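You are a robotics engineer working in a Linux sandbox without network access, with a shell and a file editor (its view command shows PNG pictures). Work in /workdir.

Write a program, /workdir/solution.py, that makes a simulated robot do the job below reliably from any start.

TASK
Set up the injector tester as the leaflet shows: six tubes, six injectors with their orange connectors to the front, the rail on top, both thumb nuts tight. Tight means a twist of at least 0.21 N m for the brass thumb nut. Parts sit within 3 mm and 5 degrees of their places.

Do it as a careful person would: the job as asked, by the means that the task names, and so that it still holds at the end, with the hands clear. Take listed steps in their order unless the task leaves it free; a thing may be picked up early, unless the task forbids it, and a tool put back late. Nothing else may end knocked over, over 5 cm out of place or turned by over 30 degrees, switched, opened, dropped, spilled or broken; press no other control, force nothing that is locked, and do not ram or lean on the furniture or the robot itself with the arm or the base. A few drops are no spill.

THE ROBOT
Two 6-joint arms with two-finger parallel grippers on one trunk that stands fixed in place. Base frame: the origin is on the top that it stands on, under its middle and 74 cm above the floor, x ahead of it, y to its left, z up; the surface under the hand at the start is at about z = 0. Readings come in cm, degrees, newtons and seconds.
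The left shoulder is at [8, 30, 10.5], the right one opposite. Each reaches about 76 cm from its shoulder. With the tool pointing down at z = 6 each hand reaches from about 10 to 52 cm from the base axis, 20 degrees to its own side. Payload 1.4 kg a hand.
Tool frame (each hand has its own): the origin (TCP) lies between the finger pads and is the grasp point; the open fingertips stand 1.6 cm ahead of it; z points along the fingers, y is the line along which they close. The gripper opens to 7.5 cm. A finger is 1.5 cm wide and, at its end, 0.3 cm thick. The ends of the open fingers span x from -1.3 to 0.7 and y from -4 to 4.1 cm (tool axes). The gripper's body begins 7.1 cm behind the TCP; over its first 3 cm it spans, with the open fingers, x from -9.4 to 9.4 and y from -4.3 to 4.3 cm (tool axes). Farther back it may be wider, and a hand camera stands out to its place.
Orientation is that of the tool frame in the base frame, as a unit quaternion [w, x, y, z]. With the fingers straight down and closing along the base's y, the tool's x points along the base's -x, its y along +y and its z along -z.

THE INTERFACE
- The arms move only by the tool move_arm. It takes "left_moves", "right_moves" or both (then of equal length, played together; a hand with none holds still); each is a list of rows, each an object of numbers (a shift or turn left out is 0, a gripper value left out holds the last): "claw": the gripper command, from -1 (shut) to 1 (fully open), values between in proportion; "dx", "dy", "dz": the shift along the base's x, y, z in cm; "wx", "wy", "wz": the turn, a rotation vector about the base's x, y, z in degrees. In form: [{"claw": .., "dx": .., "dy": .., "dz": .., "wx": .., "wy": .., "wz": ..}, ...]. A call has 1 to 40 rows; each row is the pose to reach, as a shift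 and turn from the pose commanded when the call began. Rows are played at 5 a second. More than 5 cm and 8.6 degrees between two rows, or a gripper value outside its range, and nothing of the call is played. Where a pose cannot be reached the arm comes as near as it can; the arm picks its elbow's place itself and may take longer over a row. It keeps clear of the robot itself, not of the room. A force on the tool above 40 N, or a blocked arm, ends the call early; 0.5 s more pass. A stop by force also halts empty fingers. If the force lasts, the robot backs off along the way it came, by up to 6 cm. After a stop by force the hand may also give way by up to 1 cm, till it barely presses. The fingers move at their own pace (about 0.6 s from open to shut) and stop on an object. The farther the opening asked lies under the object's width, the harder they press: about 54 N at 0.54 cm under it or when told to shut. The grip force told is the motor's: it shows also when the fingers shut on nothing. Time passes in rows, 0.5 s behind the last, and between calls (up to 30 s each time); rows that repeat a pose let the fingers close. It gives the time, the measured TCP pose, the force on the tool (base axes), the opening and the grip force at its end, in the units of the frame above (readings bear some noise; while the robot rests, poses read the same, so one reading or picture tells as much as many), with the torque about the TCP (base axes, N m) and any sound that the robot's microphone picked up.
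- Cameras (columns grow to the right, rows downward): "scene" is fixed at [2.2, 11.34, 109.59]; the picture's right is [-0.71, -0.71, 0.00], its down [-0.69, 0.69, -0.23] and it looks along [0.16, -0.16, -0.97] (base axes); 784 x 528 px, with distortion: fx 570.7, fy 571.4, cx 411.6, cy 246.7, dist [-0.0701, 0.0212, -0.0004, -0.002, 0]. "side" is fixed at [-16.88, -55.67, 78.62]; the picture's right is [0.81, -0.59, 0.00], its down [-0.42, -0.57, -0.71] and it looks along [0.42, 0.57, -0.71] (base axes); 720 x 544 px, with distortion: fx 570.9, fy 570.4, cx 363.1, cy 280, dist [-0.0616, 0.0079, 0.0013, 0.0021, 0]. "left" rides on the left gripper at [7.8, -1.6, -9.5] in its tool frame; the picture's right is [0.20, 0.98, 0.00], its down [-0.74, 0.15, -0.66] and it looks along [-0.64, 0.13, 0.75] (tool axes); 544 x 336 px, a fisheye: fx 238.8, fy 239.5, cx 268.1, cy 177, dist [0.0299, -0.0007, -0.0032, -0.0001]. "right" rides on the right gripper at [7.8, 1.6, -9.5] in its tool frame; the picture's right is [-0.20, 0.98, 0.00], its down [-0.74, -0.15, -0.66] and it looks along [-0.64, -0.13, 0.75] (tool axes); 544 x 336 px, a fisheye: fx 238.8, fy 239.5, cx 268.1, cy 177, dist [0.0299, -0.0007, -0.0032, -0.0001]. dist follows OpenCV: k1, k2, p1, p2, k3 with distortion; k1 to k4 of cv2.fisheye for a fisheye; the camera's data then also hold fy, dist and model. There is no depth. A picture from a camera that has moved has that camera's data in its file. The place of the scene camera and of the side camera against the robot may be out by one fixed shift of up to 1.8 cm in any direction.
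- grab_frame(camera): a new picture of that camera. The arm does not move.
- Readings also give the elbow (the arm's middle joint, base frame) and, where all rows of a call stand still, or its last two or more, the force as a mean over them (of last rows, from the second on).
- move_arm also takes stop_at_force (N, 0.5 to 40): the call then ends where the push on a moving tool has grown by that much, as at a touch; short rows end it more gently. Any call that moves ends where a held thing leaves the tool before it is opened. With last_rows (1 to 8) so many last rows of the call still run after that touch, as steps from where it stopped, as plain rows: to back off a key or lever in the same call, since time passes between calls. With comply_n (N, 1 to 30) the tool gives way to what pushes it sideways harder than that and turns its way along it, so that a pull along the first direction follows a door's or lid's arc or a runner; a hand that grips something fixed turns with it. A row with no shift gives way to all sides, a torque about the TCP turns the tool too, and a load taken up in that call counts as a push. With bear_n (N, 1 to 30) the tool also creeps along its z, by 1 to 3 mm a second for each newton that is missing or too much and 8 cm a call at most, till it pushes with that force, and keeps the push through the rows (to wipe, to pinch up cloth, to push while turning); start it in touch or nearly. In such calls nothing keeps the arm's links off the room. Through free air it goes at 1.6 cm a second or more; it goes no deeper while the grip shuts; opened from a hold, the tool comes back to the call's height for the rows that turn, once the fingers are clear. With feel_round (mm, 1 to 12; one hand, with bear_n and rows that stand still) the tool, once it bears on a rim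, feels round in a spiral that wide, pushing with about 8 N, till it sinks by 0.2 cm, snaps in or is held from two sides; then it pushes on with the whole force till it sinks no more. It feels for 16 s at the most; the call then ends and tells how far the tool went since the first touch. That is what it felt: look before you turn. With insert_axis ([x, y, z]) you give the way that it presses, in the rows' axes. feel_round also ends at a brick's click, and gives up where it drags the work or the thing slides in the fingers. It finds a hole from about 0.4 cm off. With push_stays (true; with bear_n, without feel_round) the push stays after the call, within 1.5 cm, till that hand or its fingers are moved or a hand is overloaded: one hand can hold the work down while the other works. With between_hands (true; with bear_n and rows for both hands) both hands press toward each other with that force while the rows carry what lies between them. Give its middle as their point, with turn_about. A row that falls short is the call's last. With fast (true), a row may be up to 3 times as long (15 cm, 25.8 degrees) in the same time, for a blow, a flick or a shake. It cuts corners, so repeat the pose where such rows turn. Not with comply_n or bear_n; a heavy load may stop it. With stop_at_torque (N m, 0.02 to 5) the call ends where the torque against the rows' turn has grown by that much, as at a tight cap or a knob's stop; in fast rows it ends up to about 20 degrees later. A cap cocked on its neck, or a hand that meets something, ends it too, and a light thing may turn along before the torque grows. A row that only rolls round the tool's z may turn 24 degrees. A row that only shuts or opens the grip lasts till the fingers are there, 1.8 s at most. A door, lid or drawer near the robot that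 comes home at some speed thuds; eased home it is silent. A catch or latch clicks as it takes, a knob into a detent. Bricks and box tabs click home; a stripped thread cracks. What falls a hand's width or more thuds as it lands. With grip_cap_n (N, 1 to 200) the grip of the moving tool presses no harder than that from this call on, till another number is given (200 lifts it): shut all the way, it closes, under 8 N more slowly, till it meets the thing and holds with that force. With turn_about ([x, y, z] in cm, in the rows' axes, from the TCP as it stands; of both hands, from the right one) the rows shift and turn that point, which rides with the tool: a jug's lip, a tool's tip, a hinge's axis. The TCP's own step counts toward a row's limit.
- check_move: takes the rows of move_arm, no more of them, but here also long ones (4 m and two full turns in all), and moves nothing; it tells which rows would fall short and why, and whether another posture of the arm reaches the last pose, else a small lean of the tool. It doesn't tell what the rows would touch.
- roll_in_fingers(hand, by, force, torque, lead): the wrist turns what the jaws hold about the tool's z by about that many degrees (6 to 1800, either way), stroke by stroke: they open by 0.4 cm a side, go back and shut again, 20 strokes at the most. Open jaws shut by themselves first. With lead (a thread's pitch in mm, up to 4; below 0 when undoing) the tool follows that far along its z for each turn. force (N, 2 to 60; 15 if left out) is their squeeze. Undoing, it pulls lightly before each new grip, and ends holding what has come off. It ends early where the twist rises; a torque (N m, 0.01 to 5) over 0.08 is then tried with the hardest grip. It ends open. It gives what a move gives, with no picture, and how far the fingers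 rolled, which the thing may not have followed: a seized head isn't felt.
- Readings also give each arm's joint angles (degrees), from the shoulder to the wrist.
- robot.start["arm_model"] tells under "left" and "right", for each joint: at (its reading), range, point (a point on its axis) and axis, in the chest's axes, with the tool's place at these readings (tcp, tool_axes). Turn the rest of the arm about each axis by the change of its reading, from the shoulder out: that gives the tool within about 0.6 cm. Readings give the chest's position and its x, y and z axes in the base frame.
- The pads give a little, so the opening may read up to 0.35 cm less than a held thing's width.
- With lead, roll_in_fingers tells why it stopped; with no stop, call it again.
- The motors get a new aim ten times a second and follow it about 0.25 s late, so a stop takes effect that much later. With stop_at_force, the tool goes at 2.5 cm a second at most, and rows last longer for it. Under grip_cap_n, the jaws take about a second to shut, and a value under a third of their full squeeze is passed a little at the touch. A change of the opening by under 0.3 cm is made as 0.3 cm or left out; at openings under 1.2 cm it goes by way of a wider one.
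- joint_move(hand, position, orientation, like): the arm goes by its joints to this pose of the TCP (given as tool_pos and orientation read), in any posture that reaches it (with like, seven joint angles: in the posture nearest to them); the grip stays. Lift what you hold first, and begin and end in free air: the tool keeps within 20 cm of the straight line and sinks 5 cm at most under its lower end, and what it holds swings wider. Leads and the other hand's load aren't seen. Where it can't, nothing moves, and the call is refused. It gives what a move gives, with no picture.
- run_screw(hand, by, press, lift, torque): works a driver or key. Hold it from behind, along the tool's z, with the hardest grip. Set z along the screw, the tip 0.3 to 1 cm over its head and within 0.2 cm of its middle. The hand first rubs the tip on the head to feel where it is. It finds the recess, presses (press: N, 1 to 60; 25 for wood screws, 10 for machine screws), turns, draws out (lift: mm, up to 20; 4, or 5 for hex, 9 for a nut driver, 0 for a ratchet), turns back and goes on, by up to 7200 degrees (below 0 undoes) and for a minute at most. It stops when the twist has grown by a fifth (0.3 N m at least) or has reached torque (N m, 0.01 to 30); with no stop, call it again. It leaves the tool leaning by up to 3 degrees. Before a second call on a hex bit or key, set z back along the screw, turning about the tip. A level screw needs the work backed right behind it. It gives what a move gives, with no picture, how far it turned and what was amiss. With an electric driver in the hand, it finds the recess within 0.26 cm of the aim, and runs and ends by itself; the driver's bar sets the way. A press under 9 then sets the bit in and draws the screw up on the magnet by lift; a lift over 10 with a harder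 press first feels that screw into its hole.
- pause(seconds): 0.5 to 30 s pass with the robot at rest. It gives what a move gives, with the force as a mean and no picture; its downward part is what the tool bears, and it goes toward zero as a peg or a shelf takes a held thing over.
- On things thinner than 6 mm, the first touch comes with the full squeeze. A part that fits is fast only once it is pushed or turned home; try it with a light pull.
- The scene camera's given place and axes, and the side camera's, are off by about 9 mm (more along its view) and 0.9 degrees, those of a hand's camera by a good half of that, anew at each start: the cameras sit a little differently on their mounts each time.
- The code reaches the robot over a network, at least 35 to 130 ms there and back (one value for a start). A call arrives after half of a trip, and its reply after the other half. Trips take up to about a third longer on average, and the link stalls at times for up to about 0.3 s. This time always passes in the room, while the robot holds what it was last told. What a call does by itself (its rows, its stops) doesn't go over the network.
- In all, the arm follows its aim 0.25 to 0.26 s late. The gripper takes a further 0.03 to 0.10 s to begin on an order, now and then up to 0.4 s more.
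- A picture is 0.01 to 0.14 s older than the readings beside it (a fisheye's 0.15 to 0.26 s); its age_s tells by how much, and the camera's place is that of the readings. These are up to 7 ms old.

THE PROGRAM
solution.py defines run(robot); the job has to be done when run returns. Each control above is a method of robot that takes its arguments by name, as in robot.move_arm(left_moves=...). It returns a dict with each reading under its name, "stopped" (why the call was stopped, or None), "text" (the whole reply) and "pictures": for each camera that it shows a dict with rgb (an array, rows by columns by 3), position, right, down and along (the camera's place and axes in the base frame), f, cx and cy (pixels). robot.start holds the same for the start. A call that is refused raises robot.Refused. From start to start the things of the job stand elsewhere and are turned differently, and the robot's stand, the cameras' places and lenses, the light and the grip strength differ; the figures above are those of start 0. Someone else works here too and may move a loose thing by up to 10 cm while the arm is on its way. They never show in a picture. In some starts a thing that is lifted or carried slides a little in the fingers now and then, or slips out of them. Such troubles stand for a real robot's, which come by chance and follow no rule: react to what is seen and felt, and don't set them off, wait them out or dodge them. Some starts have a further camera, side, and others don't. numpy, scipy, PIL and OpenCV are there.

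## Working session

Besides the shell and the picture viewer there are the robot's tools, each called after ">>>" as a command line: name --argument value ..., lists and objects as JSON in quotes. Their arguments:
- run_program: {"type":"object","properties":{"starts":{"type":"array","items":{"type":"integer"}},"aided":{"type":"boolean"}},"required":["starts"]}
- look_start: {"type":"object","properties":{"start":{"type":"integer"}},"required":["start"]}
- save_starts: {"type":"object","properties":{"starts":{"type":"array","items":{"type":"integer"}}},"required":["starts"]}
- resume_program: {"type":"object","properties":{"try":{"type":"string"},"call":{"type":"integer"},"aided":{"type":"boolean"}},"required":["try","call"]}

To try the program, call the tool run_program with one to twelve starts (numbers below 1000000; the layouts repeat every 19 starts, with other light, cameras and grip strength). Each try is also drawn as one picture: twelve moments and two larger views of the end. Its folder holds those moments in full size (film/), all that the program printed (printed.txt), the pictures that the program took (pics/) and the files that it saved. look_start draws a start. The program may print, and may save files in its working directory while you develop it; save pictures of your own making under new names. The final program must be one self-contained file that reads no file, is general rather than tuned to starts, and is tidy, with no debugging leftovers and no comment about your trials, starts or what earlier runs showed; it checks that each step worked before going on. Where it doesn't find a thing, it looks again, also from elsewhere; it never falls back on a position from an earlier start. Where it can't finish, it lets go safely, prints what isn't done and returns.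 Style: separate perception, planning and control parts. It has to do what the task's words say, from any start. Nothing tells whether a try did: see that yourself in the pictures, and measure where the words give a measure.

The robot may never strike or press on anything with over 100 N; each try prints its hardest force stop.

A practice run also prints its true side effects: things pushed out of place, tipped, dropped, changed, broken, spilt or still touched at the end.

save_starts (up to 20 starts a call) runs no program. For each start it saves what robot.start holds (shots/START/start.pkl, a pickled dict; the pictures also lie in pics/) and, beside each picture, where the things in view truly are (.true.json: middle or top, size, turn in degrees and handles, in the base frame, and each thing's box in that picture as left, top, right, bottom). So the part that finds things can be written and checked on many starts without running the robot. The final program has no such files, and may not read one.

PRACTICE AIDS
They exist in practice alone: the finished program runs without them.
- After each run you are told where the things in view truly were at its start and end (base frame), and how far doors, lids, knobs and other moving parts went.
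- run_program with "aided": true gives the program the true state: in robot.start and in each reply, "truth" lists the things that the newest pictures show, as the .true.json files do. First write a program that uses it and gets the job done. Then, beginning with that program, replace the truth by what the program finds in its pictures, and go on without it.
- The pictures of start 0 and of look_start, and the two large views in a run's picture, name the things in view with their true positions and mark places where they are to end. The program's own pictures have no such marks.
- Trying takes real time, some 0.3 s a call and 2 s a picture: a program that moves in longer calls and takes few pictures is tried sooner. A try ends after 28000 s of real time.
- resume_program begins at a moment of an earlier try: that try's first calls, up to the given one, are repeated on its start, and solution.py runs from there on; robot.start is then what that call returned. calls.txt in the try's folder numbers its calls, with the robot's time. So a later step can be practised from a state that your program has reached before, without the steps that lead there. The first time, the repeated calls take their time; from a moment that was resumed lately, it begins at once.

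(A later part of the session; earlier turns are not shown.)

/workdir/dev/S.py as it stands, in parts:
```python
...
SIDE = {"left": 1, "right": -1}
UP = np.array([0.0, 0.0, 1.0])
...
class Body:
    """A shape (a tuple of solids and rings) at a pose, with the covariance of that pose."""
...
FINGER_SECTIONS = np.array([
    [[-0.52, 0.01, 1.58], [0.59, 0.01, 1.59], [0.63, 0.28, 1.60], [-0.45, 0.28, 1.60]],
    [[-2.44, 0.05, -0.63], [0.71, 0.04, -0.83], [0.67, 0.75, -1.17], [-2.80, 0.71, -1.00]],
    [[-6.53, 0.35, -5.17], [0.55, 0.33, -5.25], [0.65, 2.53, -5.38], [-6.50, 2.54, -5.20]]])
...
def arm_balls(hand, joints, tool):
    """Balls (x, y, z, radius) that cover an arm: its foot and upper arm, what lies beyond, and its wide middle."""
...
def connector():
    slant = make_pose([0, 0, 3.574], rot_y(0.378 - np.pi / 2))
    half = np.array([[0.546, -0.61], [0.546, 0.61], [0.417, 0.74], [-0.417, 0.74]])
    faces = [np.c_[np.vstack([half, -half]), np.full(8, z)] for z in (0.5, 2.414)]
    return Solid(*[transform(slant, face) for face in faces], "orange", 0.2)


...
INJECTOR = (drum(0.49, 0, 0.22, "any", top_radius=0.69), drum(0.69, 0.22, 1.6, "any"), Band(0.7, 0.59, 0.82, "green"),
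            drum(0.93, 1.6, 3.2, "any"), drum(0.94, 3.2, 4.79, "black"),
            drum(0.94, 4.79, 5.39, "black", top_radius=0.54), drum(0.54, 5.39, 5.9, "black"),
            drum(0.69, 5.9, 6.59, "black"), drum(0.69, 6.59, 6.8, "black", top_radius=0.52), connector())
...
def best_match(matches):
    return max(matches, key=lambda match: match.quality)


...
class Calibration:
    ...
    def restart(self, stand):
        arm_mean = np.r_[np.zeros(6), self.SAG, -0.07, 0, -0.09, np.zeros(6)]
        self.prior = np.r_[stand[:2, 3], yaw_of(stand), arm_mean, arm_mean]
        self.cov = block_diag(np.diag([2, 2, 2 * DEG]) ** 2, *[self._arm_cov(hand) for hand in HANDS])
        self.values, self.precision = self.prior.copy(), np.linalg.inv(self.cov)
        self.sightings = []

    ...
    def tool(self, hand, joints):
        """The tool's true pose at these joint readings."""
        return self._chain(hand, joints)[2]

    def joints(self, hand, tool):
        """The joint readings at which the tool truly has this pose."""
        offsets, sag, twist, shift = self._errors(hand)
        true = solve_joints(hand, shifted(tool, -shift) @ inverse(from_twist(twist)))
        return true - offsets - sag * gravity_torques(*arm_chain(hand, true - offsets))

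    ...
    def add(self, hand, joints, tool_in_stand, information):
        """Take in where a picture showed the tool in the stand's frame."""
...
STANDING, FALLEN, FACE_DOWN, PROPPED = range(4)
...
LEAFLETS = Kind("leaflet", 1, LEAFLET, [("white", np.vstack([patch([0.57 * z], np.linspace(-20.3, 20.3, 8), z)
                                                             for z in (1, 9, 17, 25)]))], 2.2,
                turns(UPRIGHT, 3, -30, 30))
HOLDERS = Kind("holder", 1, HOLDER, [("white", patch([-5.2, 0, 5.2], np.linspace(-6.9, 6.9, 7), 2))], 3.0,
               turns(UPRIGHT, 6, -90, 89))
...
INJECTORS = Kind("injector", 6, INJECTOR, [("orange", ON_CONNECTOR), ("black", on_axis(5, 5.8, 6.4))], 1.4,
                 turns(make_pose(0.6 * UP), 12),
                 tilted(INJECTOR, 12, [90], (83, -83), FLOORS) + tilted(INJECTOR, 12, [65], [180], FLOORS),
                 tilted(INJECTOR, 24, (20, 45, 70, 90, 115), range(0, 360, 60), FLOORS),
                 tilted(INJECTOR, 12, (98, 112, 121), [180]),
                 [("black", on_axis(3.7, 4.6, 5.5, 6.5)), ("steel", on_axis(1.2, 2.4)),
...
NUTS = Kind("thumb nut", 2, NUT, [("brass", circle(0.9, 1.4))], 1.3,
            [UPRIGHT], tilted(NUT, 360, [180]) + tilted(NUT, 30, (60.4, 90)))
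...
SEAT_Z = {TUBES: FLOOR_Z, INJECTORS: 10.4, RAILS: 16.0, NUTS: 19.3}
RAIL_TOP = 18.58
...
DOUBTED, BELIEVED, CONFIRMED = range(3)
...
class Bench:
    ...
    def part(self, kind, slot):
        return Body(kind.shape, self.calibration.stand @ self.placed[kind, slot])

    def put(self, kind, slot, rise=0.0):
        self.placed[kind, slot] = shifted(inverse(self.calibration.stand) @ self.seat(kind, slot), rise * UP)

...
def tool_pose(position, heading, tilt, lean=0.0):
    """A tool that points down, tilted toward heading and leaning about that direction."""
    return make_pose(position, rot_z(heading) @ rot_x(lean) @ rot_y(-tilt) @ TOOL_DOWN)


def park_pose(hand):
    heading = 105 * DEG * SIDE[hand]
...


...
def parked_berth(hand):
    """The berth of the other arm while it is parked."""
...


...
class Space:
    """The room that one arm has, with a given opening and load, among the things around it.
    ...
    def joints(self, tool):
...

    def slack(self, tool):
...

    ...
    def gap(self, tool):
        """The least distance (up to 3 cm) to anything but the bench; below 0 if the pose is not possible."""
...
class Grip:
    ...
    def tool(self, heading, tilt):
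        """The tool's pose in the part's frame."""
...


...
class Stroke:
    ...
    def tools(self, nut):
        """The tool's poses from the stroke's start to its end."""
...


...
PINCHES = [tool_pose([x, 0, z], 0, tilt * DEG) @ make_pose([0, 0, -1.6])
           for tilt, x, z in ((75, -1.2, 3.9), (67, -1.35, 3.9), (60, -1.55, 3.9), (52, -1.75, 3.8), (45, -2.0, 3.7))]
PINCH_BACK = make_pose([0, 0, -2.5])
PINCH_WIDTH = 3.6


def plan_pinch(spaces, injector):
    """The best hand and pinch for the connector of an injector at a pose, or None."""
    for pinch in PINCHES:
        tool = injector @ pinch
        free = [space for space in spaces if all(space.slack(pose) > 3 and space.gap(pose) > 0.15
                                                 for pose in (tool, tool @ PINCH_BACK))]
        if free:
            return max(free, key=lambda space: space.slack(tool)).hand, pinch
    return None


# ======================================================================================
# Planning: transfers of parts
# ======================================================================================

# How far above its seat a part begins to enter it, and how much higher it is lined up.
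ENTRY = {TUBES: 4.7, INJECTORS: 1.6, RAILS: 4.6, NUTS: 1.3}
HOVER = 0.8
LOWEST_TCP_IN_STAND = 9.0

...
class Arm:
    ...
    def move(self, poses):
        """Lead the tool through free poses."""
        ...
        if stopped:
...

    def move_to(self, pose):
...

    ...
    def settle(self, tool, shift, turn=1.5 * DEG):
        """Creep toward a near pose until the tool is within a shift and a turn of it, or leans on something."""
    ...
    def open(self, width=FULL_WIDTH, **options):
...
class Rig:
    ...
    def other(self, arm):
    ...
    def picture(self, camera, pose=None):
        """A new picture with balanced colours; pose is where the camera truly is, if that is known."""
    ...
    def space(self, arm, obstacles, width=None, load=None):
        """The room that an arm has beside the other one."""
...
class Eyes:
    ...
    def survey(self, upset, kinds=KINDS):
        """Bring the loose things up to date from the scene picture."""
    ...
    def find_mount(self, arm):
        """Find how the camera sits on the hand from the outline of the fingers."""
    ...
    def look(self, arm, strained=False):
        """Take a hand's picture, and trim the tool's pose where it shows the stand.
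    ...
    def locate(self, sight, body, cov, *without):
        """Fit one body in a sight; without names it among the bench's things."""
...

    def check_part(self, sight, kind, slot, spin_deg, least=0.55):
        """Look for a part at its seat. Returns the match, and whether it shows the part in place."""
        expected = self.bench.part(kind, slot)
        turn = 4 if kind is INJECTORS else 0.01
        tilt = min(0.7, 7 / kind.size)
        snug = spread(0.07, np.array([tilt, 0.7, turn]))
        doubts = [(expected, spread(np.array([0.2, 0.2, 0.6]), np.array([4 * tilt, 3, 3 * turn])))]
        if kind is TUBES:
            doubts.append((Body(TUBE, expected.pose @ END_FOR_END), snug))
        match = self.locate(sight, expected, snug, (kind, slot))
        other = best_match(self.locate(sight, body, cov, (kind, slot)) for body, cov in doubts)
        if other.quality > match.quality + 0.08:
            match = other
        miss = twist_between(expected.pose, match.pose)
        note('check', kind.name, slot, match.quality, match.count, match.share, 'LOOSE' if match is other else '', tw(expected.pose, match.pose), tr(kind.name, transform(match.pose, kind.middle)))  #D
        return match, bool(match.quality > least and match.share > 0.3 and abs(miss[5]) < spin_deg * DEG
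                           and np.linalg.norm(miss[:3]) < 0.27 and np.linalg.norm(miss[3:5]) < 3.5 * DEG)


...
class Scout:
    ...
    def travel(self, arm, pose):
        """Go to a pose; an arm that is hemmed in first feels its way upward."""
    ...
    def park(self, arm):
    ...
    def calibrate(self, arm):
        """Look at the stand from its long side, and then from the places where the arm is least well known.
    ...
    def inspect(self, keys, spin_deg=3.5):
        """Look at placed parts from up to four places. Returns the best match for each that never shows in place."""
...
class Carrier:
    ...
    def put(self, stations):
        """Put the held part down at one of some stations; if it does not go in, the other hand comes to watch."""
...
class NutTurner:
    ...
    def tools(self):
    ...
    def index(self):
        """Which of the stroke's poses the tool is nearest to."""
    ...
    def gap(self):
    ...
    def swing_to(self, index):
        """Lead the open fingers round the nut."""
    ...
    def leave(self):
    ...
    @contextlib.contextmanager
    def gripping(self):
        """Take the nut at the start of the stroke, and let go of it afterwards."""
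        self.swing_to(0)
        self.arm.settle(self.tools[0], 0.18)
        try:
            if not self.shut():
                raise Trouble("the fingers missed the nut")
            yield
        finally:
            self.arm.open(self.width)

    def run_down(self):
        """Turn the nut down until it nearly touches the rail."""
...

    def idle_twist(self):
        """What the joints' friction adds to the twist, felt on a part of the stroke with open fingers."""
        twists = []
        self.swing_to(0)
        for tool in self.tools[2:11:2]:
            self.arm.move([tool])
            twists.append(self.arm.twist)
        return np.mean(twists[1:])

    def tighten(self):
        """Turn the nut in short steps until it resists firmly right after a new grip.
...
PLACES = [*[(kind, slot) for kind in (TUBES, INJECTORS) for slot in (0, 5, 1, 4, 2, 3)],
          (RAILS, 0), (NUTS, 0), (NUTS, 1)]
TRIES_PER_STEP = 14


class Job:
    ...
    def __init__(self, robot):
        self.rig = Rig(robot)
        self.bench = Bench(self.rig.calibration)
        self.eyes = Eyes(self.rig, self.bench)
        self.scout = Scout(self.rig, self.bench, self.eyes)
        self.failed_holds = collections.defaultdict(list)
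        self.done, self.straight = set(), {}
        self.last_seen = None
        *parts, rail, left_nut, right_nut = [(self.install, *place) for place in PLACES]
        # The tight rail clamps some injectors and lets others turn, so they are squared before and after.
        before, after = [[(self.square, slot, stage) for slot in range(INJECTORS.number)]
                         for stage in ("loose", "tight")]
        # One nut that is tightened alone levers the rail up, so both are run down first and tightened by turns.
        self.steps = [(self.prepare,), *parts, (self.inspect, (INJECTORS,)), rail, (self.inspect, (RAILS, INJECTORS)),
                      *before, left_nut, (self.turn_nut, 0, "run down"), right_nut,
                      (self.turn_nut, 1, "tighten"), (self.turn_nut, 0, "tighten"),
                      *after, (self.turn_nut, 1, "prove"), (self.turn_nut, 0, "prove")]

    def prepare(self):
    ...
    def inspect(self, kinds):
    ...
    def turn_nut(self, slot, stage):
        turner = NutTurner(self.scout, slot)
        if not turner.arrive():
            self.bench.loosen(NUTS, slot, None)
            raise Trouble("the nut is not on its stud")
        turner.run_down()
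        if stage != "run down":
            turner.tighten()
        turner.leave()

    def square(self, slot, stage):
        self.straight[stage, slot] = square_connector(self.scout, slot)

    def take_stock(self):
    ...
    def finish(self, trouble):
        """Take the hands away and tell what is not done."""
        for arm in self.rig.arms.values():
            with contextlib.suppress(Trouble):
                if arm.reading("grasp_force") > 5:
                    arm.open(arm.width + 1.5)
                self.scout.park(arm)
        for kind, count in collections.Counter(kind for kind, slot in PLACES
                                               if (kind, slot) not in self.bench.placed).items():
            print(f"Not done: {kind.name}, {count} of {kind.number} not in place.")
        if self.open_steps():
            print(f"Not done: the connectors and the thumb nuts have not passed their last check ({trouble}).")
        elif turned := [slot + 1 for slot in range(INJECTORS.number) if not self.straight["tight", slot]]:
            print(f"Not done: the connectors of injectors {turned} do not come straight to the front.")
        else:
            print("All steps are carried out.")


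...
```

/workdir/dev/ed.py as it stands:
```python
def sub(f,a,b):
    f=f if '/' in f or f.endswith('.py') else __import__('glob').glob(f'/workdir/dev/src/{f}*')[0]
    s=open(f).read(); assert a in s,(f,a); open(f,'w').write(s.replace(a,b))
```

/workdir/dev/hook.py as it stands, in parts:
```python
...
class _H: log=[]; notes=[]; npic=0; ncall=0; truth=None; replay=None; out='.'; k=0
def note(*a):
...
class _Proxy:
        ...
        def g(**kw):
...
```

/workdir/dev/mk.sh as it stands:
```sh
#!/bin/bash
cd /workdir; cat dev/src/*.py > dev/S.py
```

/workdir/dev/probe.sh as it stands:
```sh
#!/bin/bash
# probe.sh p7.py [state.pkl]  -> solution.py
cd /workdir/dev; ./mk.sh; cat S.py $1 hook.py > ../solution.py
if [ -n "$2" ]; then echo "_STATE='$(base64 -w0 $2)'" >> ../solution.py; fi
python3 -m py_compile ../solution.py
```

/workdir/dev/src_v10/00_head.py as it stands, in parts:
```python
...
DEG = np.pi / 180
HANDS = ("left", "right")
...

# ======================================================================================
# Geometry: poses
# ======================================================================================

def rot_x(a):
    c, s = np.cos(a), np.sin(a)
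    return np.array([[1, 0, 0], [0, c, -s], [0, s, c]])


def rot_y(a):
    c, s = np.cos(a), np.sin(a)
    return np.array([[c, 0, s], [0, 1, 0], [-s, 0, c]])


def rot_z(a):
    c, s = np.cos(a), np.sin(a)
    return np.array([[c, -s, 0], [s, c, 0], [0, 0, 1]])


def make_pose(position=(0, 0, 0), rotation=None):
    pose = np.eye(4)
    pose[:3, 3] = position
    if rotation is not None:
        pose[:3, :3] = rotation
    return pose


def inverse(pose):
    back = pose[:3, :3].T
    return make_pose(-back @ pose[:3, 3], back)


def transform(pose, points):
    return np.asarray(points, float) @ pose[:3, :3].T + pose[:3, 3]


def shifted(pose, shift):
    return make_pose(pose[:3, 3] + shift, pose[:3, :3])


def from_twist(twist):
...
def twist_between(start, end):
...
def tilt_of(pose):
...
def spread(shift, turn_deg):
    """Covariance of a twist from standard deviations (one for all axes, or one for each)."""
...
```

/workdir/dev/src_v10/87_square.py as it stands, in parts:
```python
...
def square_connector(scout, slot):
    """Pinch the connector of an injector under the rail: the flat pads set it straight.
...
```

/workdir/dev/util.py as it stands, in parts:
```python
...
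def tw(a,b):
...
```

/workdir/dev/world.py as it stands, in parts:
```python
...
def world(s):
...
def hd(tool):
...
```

```bash
cd /workdir/dev; python3 - <<'EOF'
from ed import sub
sub('62','''PINCH_WIDTH = 3.6
''','''PINCH_WIDTH = 4.0
CONNECTOR_REACH = 2.5
''')
sub('62','''            return max(free, key=lambda space: space.slack(tool)).hand, pinch
    return None
''','''            return max(free, key=lambda space: space.slack(tool)).hand, pinch
    return None


def plan_sweep(pinch, turn):
    """Tool poses in an injector's frame on which a fingertip goes beside a far turned connector and rolls it back."""
    deep = pinch @ make_pose([0, 0, 0.5])
    depth, inside, outside = -transform(deep, FINGER_SECTIONS[0, 0])[0], CONNECTOR_REACH - 0.25, CONNECTOR_REACH + 0.3
    angles = np.linspace(np.arccos(depth / inside), 20 * DEG, 10)
    path = [(outside + 0.5, outside), (depth, outside), *inside * np.c_[np.cos(angles), np.sin(angles)]]
    return [shifted(deep, [depth - front, np.sign(turn) * (PINCH_WIDTH / 2 - aside), 0]) for front, aside in path]
''')
sub('75','''    def check_part(self''','''    def measure_turn(self, arm, slot):
        """How far the connector of a placed injector is turned away from the front, by a hand's picture."""
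        sight, injector = self.look(arm), self.bench.part(INJECTORS, slot)
        cov = spread(0.05, np.array([0.5, 0.5, 10]))
        front, *aside = [self.locate(sight, Body(INJECTOR, injector.pose @ make_pose(rotation=rot_z(guess))), cov,
                                     (INJECTORS, slot)) for guess in DEG * np.array([0, -25, 25, -50, 50, -75, 75])]
        match = best_match(aside) if best_match(aside).quality > front.quality + 0.05 else front
        note('SPIN', slot, tw(injector.pose, match.pose)[5], match.quality, 'true', (tr('injector', injector.position + [-.7, 0, 3.4]) or [0, 0])[1] + 90, np.array([[m.quality, tw(injector.pose, m.pose)[5]] for m in (front, *aside)]).round(2).tolist())  #D
        return twist_between(injector.pose, match.pose)[5]

    def check_part(self''')
open('src/87_square.py','w').write('''# ======================================================================================
# Control: squaring the connectors
# ======================================================================================

CONNECTOR_WIDTH = 1.4
STRAIGHT = 4 * DEG


class Squarer:
    """Sets the connector of one injector under the rail straight; it can only look at one that no hand reaches."""

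    def __init__(self, scout, slot):
        self.scout, self.bench, self.slot = scout, scout.bench, slot
        rig, obstacles = scout.rig, self.bench.obstacles((INJECTORS, slot))
        spaces = [Space(hand, rig.calibration, obstacles, parked_berth(hand), PINCH_WIDTH) for hand in HANDS]
        hand, self.pinch = plan_pinch(spaces, self.bench.seat(INJECTORS, slot)) or (None, None)
        self.arm = rig.arms.get(hand)

    def place(self, tool):
        return self.bench.seat(INJECTORS, self.slot) @ tool

    def arrive(self):
        """Bring the open fingers in front of the connector. Returns how far it is turned."""
        self.scout.park(self.scout.rig.other(self.arm))
        self.scout.travel(self.arm, self.place(self.pinch @ PINCH_BACK))
        self.arm.open(PINCH_WIDTH)
        return self.scout.eyes.measure_turn(self.arm, self.slot)

    def squeeze(self):
        """Shut the flat pads on the connector. Returns by how much it is wider than a straight one."""
        self.arm.move_to(self.place(self.pinch))
        self.arm.settle(self.place(self.pinch), 0.07)
        self.arm.open(0)
        misfit = abs(self.arm.width - CONNECTOR_WIDTH)
        note('SHUT', self.arm.width, self.arm.force, tw(self.place(self.pinch), self.arm.tool), tilt_of(self.pinch) / DEG)  #D
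        self.arm.open(PINCH_WIDTH)
        return misfit

    def sweep(self, turn):
        """Roll a connector that would jam between the pads toward the front."""
        before, beside, *arc = [self.place(tool) for tool in plan_sweep(self.pinch, turn)]
        self.arm.move_to(before)
        self.arm.move_to(beside)
        self.arm.settle(beside, 0.1)
        note('SWEEP', turn / DEG, self.arm.force, tw(beside, self.arm.tool), tilt_of(self.pinch) / DEG)  #D
        self.arm.move(arc)
        note('SWEPT', self.arm.force, tw(arc[-1], self.arm.tool))  #D

    def looks_straight(self):
        return abs(self.arrive()) < STRAIGHT if self.arm else not self.scout.inspect([(INJECTORS, self.slot)])

    def square(self):
        """Returns whether the connector has come straight, by the opening and by sight."""
        if not self.arm:
            return self.looks_straight()
        turn, misfit = self.arrive(), np.inf
        for _ in range(5):
            if abs(turn) > 18 * DEG:
                self.sweep(turn)
            else:
                misfit = self.squeeze()
            self.arm.move_to(self.place(self.pinch @ PINCH_BACK))
            turn = self.scout.eyes.measure_turn(self.arm, self.slot)
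            if misfit < 0.035 and abs(turn) < STRAIGHT:
                break
        return misfit < 0.045 and abs(turn) < STRAIGHT


''')
sub('85','''    def gripping(self):
        """Take the nut at the start of the stroke, and let go of it afterwards."""
        self.swing_to(0)
        self.arm.settle(self.tools[0], 0.18)
''','''    def gripping(self, index=0):
        """Take the nut at one of the stroke's poses, and let go of it afterwards."""
        self.swing_to(index)
        self.arm.settle(self.tools[index], 0.18)
''')
sub('85','''    def idle_twist(self):''','''    def slacken(self):
        """Undo the nut by half a turn or more."""
        for _ in range(int(np.pi / self.stroke.angle) + 1):
            with self.gripping(len(self.tools) - 1):
                self.arm.move(self.tools[-3::-2])
            note('slack', tr(' nut', self.arm.tool[:3, 3]))  #D

    def idle_twist(self):''')
sub('90','''TRIES_PER_STEP = 14
''','''TRIES_PER_STEP = 14
SLACKENINGS = 4
''')
sub('90','''        self.done, self.straight = set(), {}
''','''        self.done, self.turned, self.slackenings = set(), set(), 0
''')
sub('90','''        # The tight rail clamps some injectors and lets others turn, so they are squared before and after.
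        before, after = [[(self.square, slot, stage) for slot in range(INJECTORS.number)]
                         for stage in ("loose", "tight")]
''','''        # Injectors may turn while the nuts are tightened, so they are squared before and after, and looked at last.
        before, after, last = [[(self.square, slot, stage) for slot in range(INJECTORS.number)]
                               for stage in ("loose", "tight", "look")]
''')
sub('90','''                      *before, left_nut, (self.turn_nut, 0, "run down"), right_nut,
                      (self.turn_nut, 1, "tighten"), (self.turn_nut, 0, "tighten"),
                      *after, (self.turn_nut, 1, "prove"), (self.turn_nut, 0, "prove")]
''','''                      left_nut, (self.turn_nut, 0, "run down"), right_nut, (self.turn_nut, 1, "run down"),
                      *before, (self.turn_nut, 1, "tighten"), (self.turn_nut, 0, "tighten"),
                      *after, (self.turn_nut, 1, "prove"), (self.turn_nut, 0, "prove"), *last, (self.review,)]
''')
sub('90','''        turner.run_down()
        if stage != "run down":
            turner.tighten()
        turner.leave()

    def square(self, slot, stage):
        self.straight[stage, slot] = square_connector(self.scout, slot)
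''','''        if stage == "slacken":
            turner.slacken()
        else:
            turner.run_down()
            if stage != "run down":
                turner.tighten()
        turner.leave()

    def square(self, slot, stage):
        squarer = Squarer(self.scout, slot)
        straight = squarer.looks_straight() if stage == "look" else squarer.square()
        if stage == "loose":
            self.turned.discard(slot)
        elif not straight:
            self.turned.add(slot)

    def review(self):
        """The rail may have clamped an injector askew; then the nuts are slackened and the squaring begins anew."""
        if self.turned and self.slackenings < SLACKENINGS:
            note('TROUBLE turned', self.turned)  #D
            self.slackenings += 1
            self.done.discard((self.square, 0, "loose"))
            for slot in range(NUTS.number):
                self.turn_nut(slot, "slacken")
''')
sub('90','''        elif turned := [slot + 1 for slot in range(INJECTORS.number) if not self.straight["tight", slot]]:
            print(f"Not done: the connectors of injectors {turned} do not come straight to the front.")
''','''        elif self.turned:
            print(f"Not done: the connectors {sorted(slot + 1 for slot in self.turned)} are not straight to the front.")
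''')
EOF
grep -n "^def shifted" -A4 src/00_head.py; grep -n "^def transform" -A4 src/00_head.py
cat > t_pinch.py <<'EOF'
from world import *
for s in range(19):
    b=world(s);b.things=[t for t in b.things if t.kind in(LEAFLETS,HOLDERS)]
    for k,slot in PLACES: b.put(k,slot)
    out=[]
    for slot in range(6):
        sp=[Space(h,b.calibration,b.obstacles((INJECTORS,slot)),parked_berth(h),PINCH_WIDTH) for h in HANDS]
        seat=b.seat(INJECTORS,slot);p=plan_pinch(sp,seat)
        if p:
            S_=sp[HANDS.index(p[0])];ts=[seat@t for w in (1,-1) for t in plan_sweep(p[1],w)]
        out.append(p and f'{p[0][0]}{hd(p[1])[1]}/s{min(S_.slack(t) for t in ts):.0f}/g{min(S_.gap(t) for t in ts):.2f}')
    print(s,*out,flush=True)
for p in PINCHES[::4]: print(np.array([transform(t,[-.5,-2,1.6]) for t in plan_sweep(p,1)]).round(2).tolist())
EOF
./mk.sh; python3 t_pinch.py
```

```text
65:def shifted(pose, shift):
66-    return make_pose(pose[:3, 3] + shift, pose[:3, :3])
67-
68-
69-def from_twist(twist):
61:def transform(pose, points):
62-    return np.asarray(points, float) @ pose[:3, :3].T + pose[:3, 3]
63-
64-
65-def shifted(pose, shift):
0 l75/s21/g0.20 l75/s18/g0.20 l75/s17/g0.20 r75/s17/g0.20 r75/s18/g0.20 r75/s21/g0.20
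1 r75/s14/g-0.26 l75/s20/g0.20 l75/s18/g0.20 l75/s16/g0.20 r75/s16/g0.20 r75/s18/g0.20
2 l75/s18/g0.20 l75/s17/g0.20 r75/s17/g0.20 r75/s19/g0.20 r75/s21/g0.20 l75/s14/g0.15
3 l67/s27/g0.12 l75/s21/g0.10 l75/s18/g0.20 l75/s17/g0.20 r75/s16/g0.20 r75/s17/g0.20
4 l75/s19/g0.20 l75/s17/g0.20 r75/s17/g0.20 r75/s18/g0.20 r75/s20/g0.20 l75/s14/g0.20
5 l75/s17/g0.20 l75/s16/g0.20 r75/s16/g0.20 r75/s17/g0.20 r75/s19/g0.20 r67/s29/g0.12
6 r75/s14/g-0.26 l75/s20/g0.20 l75/s18/g0.20 l75/s16/g0.20 r75/s16/g0.20 r75/s18/g0.20
7 r75/s14/g-0.26 l75/s20/g0.20 l75/s18/g0.20 l75/s16/g0.20 r75/s16/g0.20 r75/s18/g0.20
8 l75/s17/g0.20 l75/s16/g0.20 r75/s16/g0.20 r75/s17/g0.20 r75/s19/g0.20 l75/s14/g0.17
9 l60/s29/g-0.55 l52/s33/g-0.39 l60/s25/g-0.35 l60/s30/g0.12 l67/s27/g0.12 l75/s21/g0.02
10 l75/s18/g0.20 l75/s16/g0.20 r75/s16/g0.20 r75/s18/g0.20 r75/s20/g0.20 l75/s14/g0.14
11 l75/s17/g0.20 l75/s16/g0.20 r75/s16/g0.20 r75/s17/g0.20 r75/s19/g0.20 r67/s28/g0.12
12 r75/s14/g0.14 l75/s20/g0.20 l75/s18/g0.20 l75/s16/g0.20 r75/s16/g0.20 r75/s18/g0.20
13 l60/s10/g-0.17 r52/s13/g-0.42 l45/s14/g-0.51 r60/s10/g-0.71 r60/s7/g0.12 r52/s7/g0.11
14 r75/s21/g-0.05 r67/s27/g0.12 r60/s30/g0.12 r60/s25/g-0.48 r52/s33/g-0.36 r60/s29/g-0.42
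15 r75/s14/g-0.26 l75/s20/g0.20 l75/s18/g0.20 l75/s16/g0.20 r75/s16/g0.20 r75/s18/g0.20
16 l75/s18/g0.20 l75/s16/g0.20 r75/s16/g0.20 r75/s18/g0.20 r75/s20/g0.20 l75/s14/g0.14
17 l75/s18/g0.20 l75/s16/g0.20 r75/s16/g0.20 r75/s18/g0.20 r75/s20/g0.20 l75/s14/g-0.26
18 l60/s26/g-0.63 None None l45/s28/g-0.28 l67/s22/g-0.47 l75/s13/g-0.09
[[-3.29, -2.8, 4.25], [-0.59, -2.8, 4.25], [-0.59, -2.17, 4.25], [-0.81, -2.09, 4.25], [-1.03, -1.99, 4.25], [-1.23, -1.87, 4.25], [-1.42, -1.73, 4.25], [-1.6, -1.57, 4.25], [-1.75, -1.39, 4.25], [-1.89, -1.2, 4.25], [-2.01, -0.99, 4.25], [-2.1, -0.77, 4.25]]
[[-3.3, -2.8, 3.7], [-1.29, -2.8, 3.7], [-1.29, -1.84, 3.7], [-1.41, -1.75, 3.7], [-1.53, -1.65, 3.7], [-1.64, -1.54, 3.7], [-1.74, -1.43, 3.7], [-1.83, -1.31, 3.7], [-1.92, -1.18, 3.7], [-1.99, -1.05, 3.7], [-2.06, -0.91, 3.7], [-2.11, -0.77, 3.7]]
```

```bash
cd /workdir/dev; cat > t_pinch2.py <<'EOF'
from world import *
for s,slot in ((1,0),(9,0),(13,3),(13,1),(18,0),(18,4),(17,5)):
    b=world(s);b.things=[t for t in b.things if t.kind in(LEAFLETS,HOLDERS)]
    for k,sl in PLACES: b.put(k,sl)
    sp=[Space(h,b.calibration,b.obstacles((INJECTORS,slot)),parked_berth(h),PINCH_WIDTH) for h in HANDS]
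    seat=b.seat(INJECTORS,slot);p=plan_pinch(sp,seat);S_=sp[HANDS.index(p[0])]
    ts=[seat@t for w in (1,-1) for t in plan_sweep(p[1],w)];g=[S_.gap(t) for t in ts];k=int(np.argmin(g));tool=ts[k]
    near,far,middle=arm_balls(p[0],S_.joints(tool),tool);balls=np.vstack([S_.balls,near])
    D=cdist(far[:,:3],balls[:,:3])-far[:,3:]-balls[:,3];i,j=np.unravel_index(D.argmin(),D.shape)
    print(s,slot,k,round(g[k],2),'links',round(D.min()-.5,2),i,far[i].round(1),balls[j].round(1),'mid',round((cdist(middle[:,:3],S_.high_points)-middle[:,3:]).min()-.5,2))
EOF
python3 t_pinch2.py
cat > p21.py <<'EOF'


def setup(job):
    """Resume a try of a final build: find the calibration anew with everything in place."""
    rig, bench, scout, eyes = job.rig, job.bench, job.scout, job.eyes
    if globals().get('_STATE'): return
    rig.readings = rig.robot.pause(seconds=.5)
    rig.picture('scene')
    rail = next(t for t in _H.truth if 'rail' in t['name'])['centre']
    rig.calibration.restart(make_pose([rail[0], rail[1], 0]))
    for kind, slot in PLACES: bench.put(kind, slot, RAIL_TOP - SEAT_Z[NUTS] if kind is NUTS else 0)
    eyes.survey(STANDING, (LEAFLETS, HOLDERS))
    for thing in bench.things: thing.trust = BELIEVED
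    for arm in rig.arms.values():
        if np.linalg.norm(arm.tool[:3, 3] - park_pose(arm.hand)[:3, 3]) > 5:
            arm.move_to(shifted(arm.tool, 4 * UP)); scout.park(arm)
        arm.open(); eyes.find_mount(arm)
    for arm in rig.arms.values():
        scout.calibrate(arm); scout.park(arm)
    job.done = set(job.steps[:job.steps.index((job.square, 0, FIRST))])
FIRST = 'tight'
EOF
./probe.sh p21.py
```

```text
1 0 12 -0.26 links -0.26 6 [12.4 23.1 26.7  4.3] [ 5.5 32.  27.   6.7] mid 15.83
9 0 0 -0.55 links -0.55 15 [13.1 33.7 12.8  2.3] [ 7.7 31.1 10.5  4.2] mid 19.23
13 3 12 -0.71 links -0.71 15 [ 3.1 -4.  12.8  2.3] [-1.1  0.  10.9  4. ] mid 11.14
13 1 0 -0.42 links -0.42 15 [ 3.   3.6 14.7  2.3] [-2.2  0.  14.8  4. ] mid 9.54
18 0 23 -0.63 links -0.63 15 [ 8.8 37.4 12.8  2.3] [ 6.8 31.8 10.5  4.2] mid 15.41
18 4 12 -0.47 links -0.47 15 [ 8.  21.  11.   2.3] [ 5.  22.   3.   6.3] mid 13.72
17 5 0 -0.26 links -0.26 6 [ 12.4 -23.1  26.7   4.3] [  5.5 -32.   27.    6.7] mid 15.85
```

```bash
cd /workdir/dev; python3 - <<'EOF'
from ed import sub
sub('62','''    path = [(outside + 0.5, outside), (depth, outside), *inside * np.c_[np.cos(angles), np.sin(angles)]]
''','''    path = [(depth, outside), *inside * np.c_[np.cos(angles), np.sin(angles)]]
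''')
sub('87','''        before, beside, *arc = [self.place(tool) for tool in plan_sweep(self.pinch, turn)]
        self.arm.move_to(before)
''','''        beside, *arc = [self.place(tool) for tool in plan_sweep(self.pinch, turn)]
        self.arm.move_to(beside @ PINCH_BACK)
''')
EOF
./mk.sh; cat > t_pinch3.py <<'EOF'
from world import *
for s,slot in ((18,1),(18,2),(18,3),(13,2)):
    b=world(s);b.things=[t for t in b.things if t.kind in(LEAFLETS,HOLDERS)]
    for k,sl in PLACES: b.put(k,sl)
    seat=b.seat(INJECTORS,slot)
    for h in ('left',):
        S_=Space(h,b.calibration,b.obstacles((INJECTORS,slot)),parked_berth(h),PINCH_WIDTH)
        P=PINCHES+[tool_pose([x,0,z],0,t*DEG)@make_pose([0,0,-1.6]) for t,x,z in ((41,-2.1,3.65),(38,-2.25,3.6))]
        print(s,slot,h,*[f'{hd(p)[1]}: s{S_.slack(seat@p):.0f},{S_.slack(seat@p@PINCH_BACK):.0f} g{S_.gap(seat@p):.2f},{S_.gap(seat@p@PINCH_BACK):.2f};' for p in P])
EOF
python3 t_pinch3.py; ./probe.sh p21.py
```

```text
18 1 left 75: s15,1 g-3.39,-4.73; 67: s21,18 g-3.19,-3.97; 60: s26,24 g-2.72,-2.55; 52: s32,25 g-1.39,-0.46; 45: s32,24 g0.07,0.66; 41: s30,22 g0.42,1.40; 38: s28,21 g0.33,1.74;
18 2 left 75: s-3,-13 g-9.00,-9.00; 67: s7,6 g-4.54,-5.18; 60: s15,13 g-3.78,-3.32; 52: s24,22 g-2.18,-1.71; 45: s32,27 g-0.98,-0.31; 41: s31,24 g-0.41,0.27; 38: s29,23 g0.02,0.60;
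18 3 left 75: s4,-6 g-2.72,-9.00; 67: s12,17 g-2.46,-3.14; 60: s19,20 g-1.85,-1.77; 52: s27,26 g-0.60,0.24; 45: s33,25 g0.48,1.52; 41: s30,24 g0.42,1.89; 38: s28,22 g0.33,1.95;
13 2 left 75: s11,-5 g-1.97,-9.00; 67: s16,4 g0.10,-1.89; 60: s18,8 g0.45,-0.82; 52: s18,9 g0.44,-0.28; 45: s17,9 g0.48,0.54; 41: s16,9 g0.42,0.80; 38: s15,9 g0.33,1.06;
```

```bash
cd /workdir/dev; python3 - <<'EOF'
from ed import sub
sub('62','''           for tilt, x, z in ((75, -1.2, 3.9), (67, -1.35, 3.9), (60, -1.55, 3.9), (52, -1.75, 3.8), (45, -2.0, 3.7))]
''','''           for tilt, x, z in ((75, -1.2, 3.9), (67, -1.35, 3.9), (60, -1.55, 3.9), (52, -1.75, 3.8),
                              (45, -2.0, 3.7), (41, -2.1, 3.65), (37, -2.3, 3.6))]
''')
EOF
./mk.sh; python3 t_pinch3.py | cut -c1-12,95-200; ./probe.sh p21.py
```

```text
18 1 left 75 g-1.39,-0.46; 45: s32,24 g0.07,0.66; 41: s30,22 g0.42,1.40; 37: s27,21 g0.30,1.83; 41: s30,22 g0.42,1.40;
18 2 left 75 g-2.18,-1.71; 45: s32,27 g-0.98,-0.31; 41: s31,24 g-0.41,0.27; 37: s28,22 g0.19,0.73; 41: s31,24 g-0.41,0
18 3 left 75 g-0.60,0.24; 45: s33,25 g0.48,1.52; 41: s30,24 g0.42,1.89; 37: s28,21 g0.30,1.93; 41: s30,24 g0.42,1.89; 
13 2 left 7544,-0.28; 45: s17,9 g0.48,0.54; 41: s16,9 g0.42,0.80; 37: s15,8 g0.30,1.18; 41: s16,9 g0.42,0.80; 38: s15,
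```

>>> resume_program --try "041_start408" --call 1012 --aided true

```text
start 408: the program ran to its end; ended at 1826 s after 7 calls; force stops 0; side effects: none; picture: runs/044_start408/film.png
truly, at the start (base frame, cm): measuring tube middle [23.6, 47.7, 5.0], turned 67.0 degrees; fuel injector middle [19.7, -4.9, 4.0], turned -93.0 degrees; measuring tube middle [17.3, 57.4, 5.0], turned -103.0 degrees; fuel injector middle [19.4, -9.9, 4.0], turned -93.0 degrees; measuring tube middle [25.4, 57.7, 5.0], turned -148.0 degrees; fuel injector middle [19.1, -14.9, 4.0], turned -93.0 degrees; measuring tube middle [33.1, 49.9, 5.0], turned -101.0 degrees; fuel injector middle [26.2, -5.3, 4.0], turned -93.0 degrees; measuring tube middle [42.9, 56.5, 5.0], turned -1.0 degrees; fuel injector middle [25.9, -10.3, 4.0], turned -93.0 degrees; measuring tube middle [37.1, 65.2, 5.0], turned -85.0 degrees; fuel injector middle [25.6, -15.2, 4.0], turned -93.0 degrees; red fuel rail middle [46.8, 20.9, 2.1], turned -108.0 degrees; brass thumb nut middle [42.2, 51.4, 1.0], turned -125.0 degrees; brass thumb nut middle [40.2, -2.5, 1.0], turned -78.0 degrees; injector holder middle [23.2, -10.1, 1.1], turned -93.0 degrees
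truly, at the end (base frame, cm): measuring tube middle [31.5, 18.1, 7.0], turned -135.0 degrees; fuel injector middle [30.8, 31.9, 13.8], turned -89.0 degrees; measuring tube middle [31.5, 36.5, 7.0], turned -126.0 degrees; fuel injector middle [30.7, 13.5, 13.8], turned -90.0 degrees; measuring tube middle [31.5, 31.9, 7.0], turned 101.0 degrees; fuel injector middle [30.8, 18.1, 13.8], turned -89.0 degrees; measuring tube middle [31.5, 13.5, 7.0], turned -161.0 degrees; fuel injector middle [30.8, 36.4, 13.8], turned -87.0 degrees; measuring tube middle [31.6, 27.3, 7.0], turned -101.0 degrees; fuel injector middle [30.8, 27.4, 13.8], turned -92.0 degrees; measuring tube middle [31.6, 22.7, 7.0], turned -169.0 degrees; fuel injector middle [31.2, 22.0, 13.8], turned -26.0 degrees; red fuel rail middle [31.5, 25.0, 18.0], turned -90.0 degrees; brass thumb nut middle [31.5, 9.8, 19.5], turned -60.0 degrees; brass thumb nut middle [31.5, 40.2, 19.5], turned -70.0 degrees
         ~~~~~^^^^^
  File "solution.py", line 2859, in setup
    arm.open(); eyes.find_mount(arm)
                ~~~~~~~~~~~~~~~^^^^^
  File "solution.py", line 1891, in find_mount
    picture = self.rig.picture(arm.hand)
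  File "solution.py", line 1813, in picture
    self.balances[camera].apply(picture, self.calibration.stand[1, 3])
    ~~~~~~~~~~~~~~~~~~~~~~~~~~~^^^^^^^^^^^^^^^^^^^^^^^^^^^^^^^^^^^^^^^
  File "solution.py", line 540, in apply
    self.tint = max(tints[::5], key=lambda tint: np.sum(np.linalg.norm(tints - tint, axis=1) < 0.03))
                ~~~^^^^^^^^^^^^^^^^^^^^^^^^^^^^^^^^^^^^^^^^^^^^^^^^^^^^^^^^^^^^^^^^^^^^^^^^^^^^^^^^^^
ValueError: max() iterable argument is empty

 [7] calls 7 real 5.14 in calls 4.07
```

```bash
cd /workdir/dev; sed -n '/^class ColourBalance/,/^class Outline/p' src/30_picture.py | head -50
```

```text
class ColourBalance:
    """Takes out one camera's brightness and colour cast, so that the bench has the colour WOOD.

    The wood's tint is the commonest in the camera's first picture, which shows mostly bare bench.
    """

    def __init__(self):
        self.tint, self.gains = None, np.ones(3, np.float32)

    def apply(self, picture, middle_y):
        x, y = np.meshgrid(np.arange(8, 58, 1.0), middle_y + np.arange(-48, 48, 1.0))
        pixels = picture.pixels(np.stack([x, y, 0 * x], -1))
        seen = picture.sample(pixels, picture.raw)[picture.shows(pixels)]
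        seen = seen[seen.min(1) > 0.2]
        tints = np.log(seen[:, :2] / seen[:, 1:])
        if self.tint is None:
            self.tint = max(tints[::5], key=lambda tint: np.sum(np.linalg.norm(tints - tint, axis=1) < 0.03))
        wood = seen[np.linalg.norm(tints - self.tint, axis=1) < 0.08]
        if len(wood) > 150:
            self.gains = WOOD / np.median(wood, 0)
        picture.colours = picture.raw * self.gains
```

```bash
cd /workdir/dev; python3 - <<'EOF'
from ed import sub
sub('30','''        if self.tint is None:
            self.tint = max(tints[::5], key=lambda tint: np.sum(np.linalg.norm(tints - tint, axis=1) < 0.03))
        wood = seen[np.linalg.norm(tints - self.tint, axis=1) < 0.08]
''','''        if self.tint is None and len(tints):
            self.tint = max(tints[::5], key=lambda tint: np.sum(np.linalg.norm(tints - tint, axis=1) < 0.03))
        wood = seen[np.linalg.norm(tints - self.tint, axis=1) < 0.08] if len(tints) else seen
''')
sub('p21.py','''        arm.open(); eyes.find_mount(arm)
''','''        arm.open(); scout.travel(arm, tool_pose([38, 50 * SIDE[arm.hand], 14], 30 * DEG * SIDE[arm.hand], 10 * DEG)); eyes.find_mount(arm); scout.park(arm)
''')
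EOF
./probe.sh p21.py
```

```text
(no output)
```

>>> resume_program --try "041_start408" --call 1012 --aided true

```text
start 408: the program ran to its end; ended at 4967 s after 1958 calls; force stops 0; side effects: none; picture: runs/045_start408/film.png
truly, at the start (base frame, cm): measuring tube middle [23.6, 47.7, 5.0], turned 67.0 degrees; fuel injector middle [19.7, -4.9, 4.0], turned -93.0 degrees; measuring tube middle [17.3, 57.4, 5.0], turned -103.0 degrees; fuel injector middle [19.4, -9.9, 4.0], turned -93.0 degrees; measuring tube middle [25.4, 57.7, 5.0], turned -148.0 degrees; fuel injector middle [19.1, -14.9, 4.0], turned -93.0 degrees; measuring tube middle [33.1, 49.9, 5.0], turned -101.0 degrees; fuel injector middle [26.2, -5.3, 4.0], turned -93.0 degrees; measuring tube middle [42.9, 56.5, 5.0], turned -1.0 degrees; fuel injector middle [25.9, -10.3, 4.0], turned -93.0 degrees; measuring tube middle [37.1, 65.2, 5.0], turned -85.0 degrees; fuel injector middle [25.6, -15.2, 4.0], turned -93.0 degrees; red fuel rail middle [46.8, 20.9, 2.1], turned -108.0 degrees; brass thumb nut middle [42.2, 51.4, 1.0], turned -125.0 degrees; brass thumb nut middle [40.2, -2.5, 1.0], turned -78.0 degrees; injector holder middle [23.2, -10.1, 1.1], turned -93.0 degrees
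truly, at the end (base frame, cm): measuring tube middle [31.5, 18.1, 7.0], turned -139.0 degrees; fuel injector middle [30.8, 31.9, 13.8], turned -90.0 degrees; measuring tube middle [31.5, 36.5, 7.0], turned -130.0 degrees; fuel injector middle [30.8, 13.5, 13.8], turned -90.0 degrees; measuring tube middle [31.5, 31.9, 7.0], turned 101.0 degrees; fuel injector middle [30.7, 18.1, 13.8], turned -90.0 degrees; measuring tube middle [31.5, 13.5, 7.0], turned -161.0 degrees; fuel injector middle [30.9, 36.1, 13.8], turned -59.0 degrees; measuring tube middle [31.5, 27.3, 7.0], turned -102.0 degrees; fuel injector middle [31.1, 26.7, 13.8], turned -33.0 degrees; measuring tube middle [31.5, 22.7, 7.0], turned 179.0 degrees; fuel injector middle [31.0, 22.1, 13.8], turned -36.0 degrees; red fuel rail middle [31.5, 25.0, 18.0], turned -90.0 degrees; brass thumb nut middle [31.5, 9.8, 19.5], turned -68.0 degrees; brass thumb nut middle [31.5, 40.2, 19.5], turned -38.0 degrees
Not done: the connectors [1, 3, 4] are not straight to the front.
[226] TROUBLE turned {3}
[598] TROUBLE turned {3}
[1007] TROUBLE turned {0}
[1447] TROUBLE turned {0} [1958] calls 1958 real 5968.31 in calls 5659.05
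```

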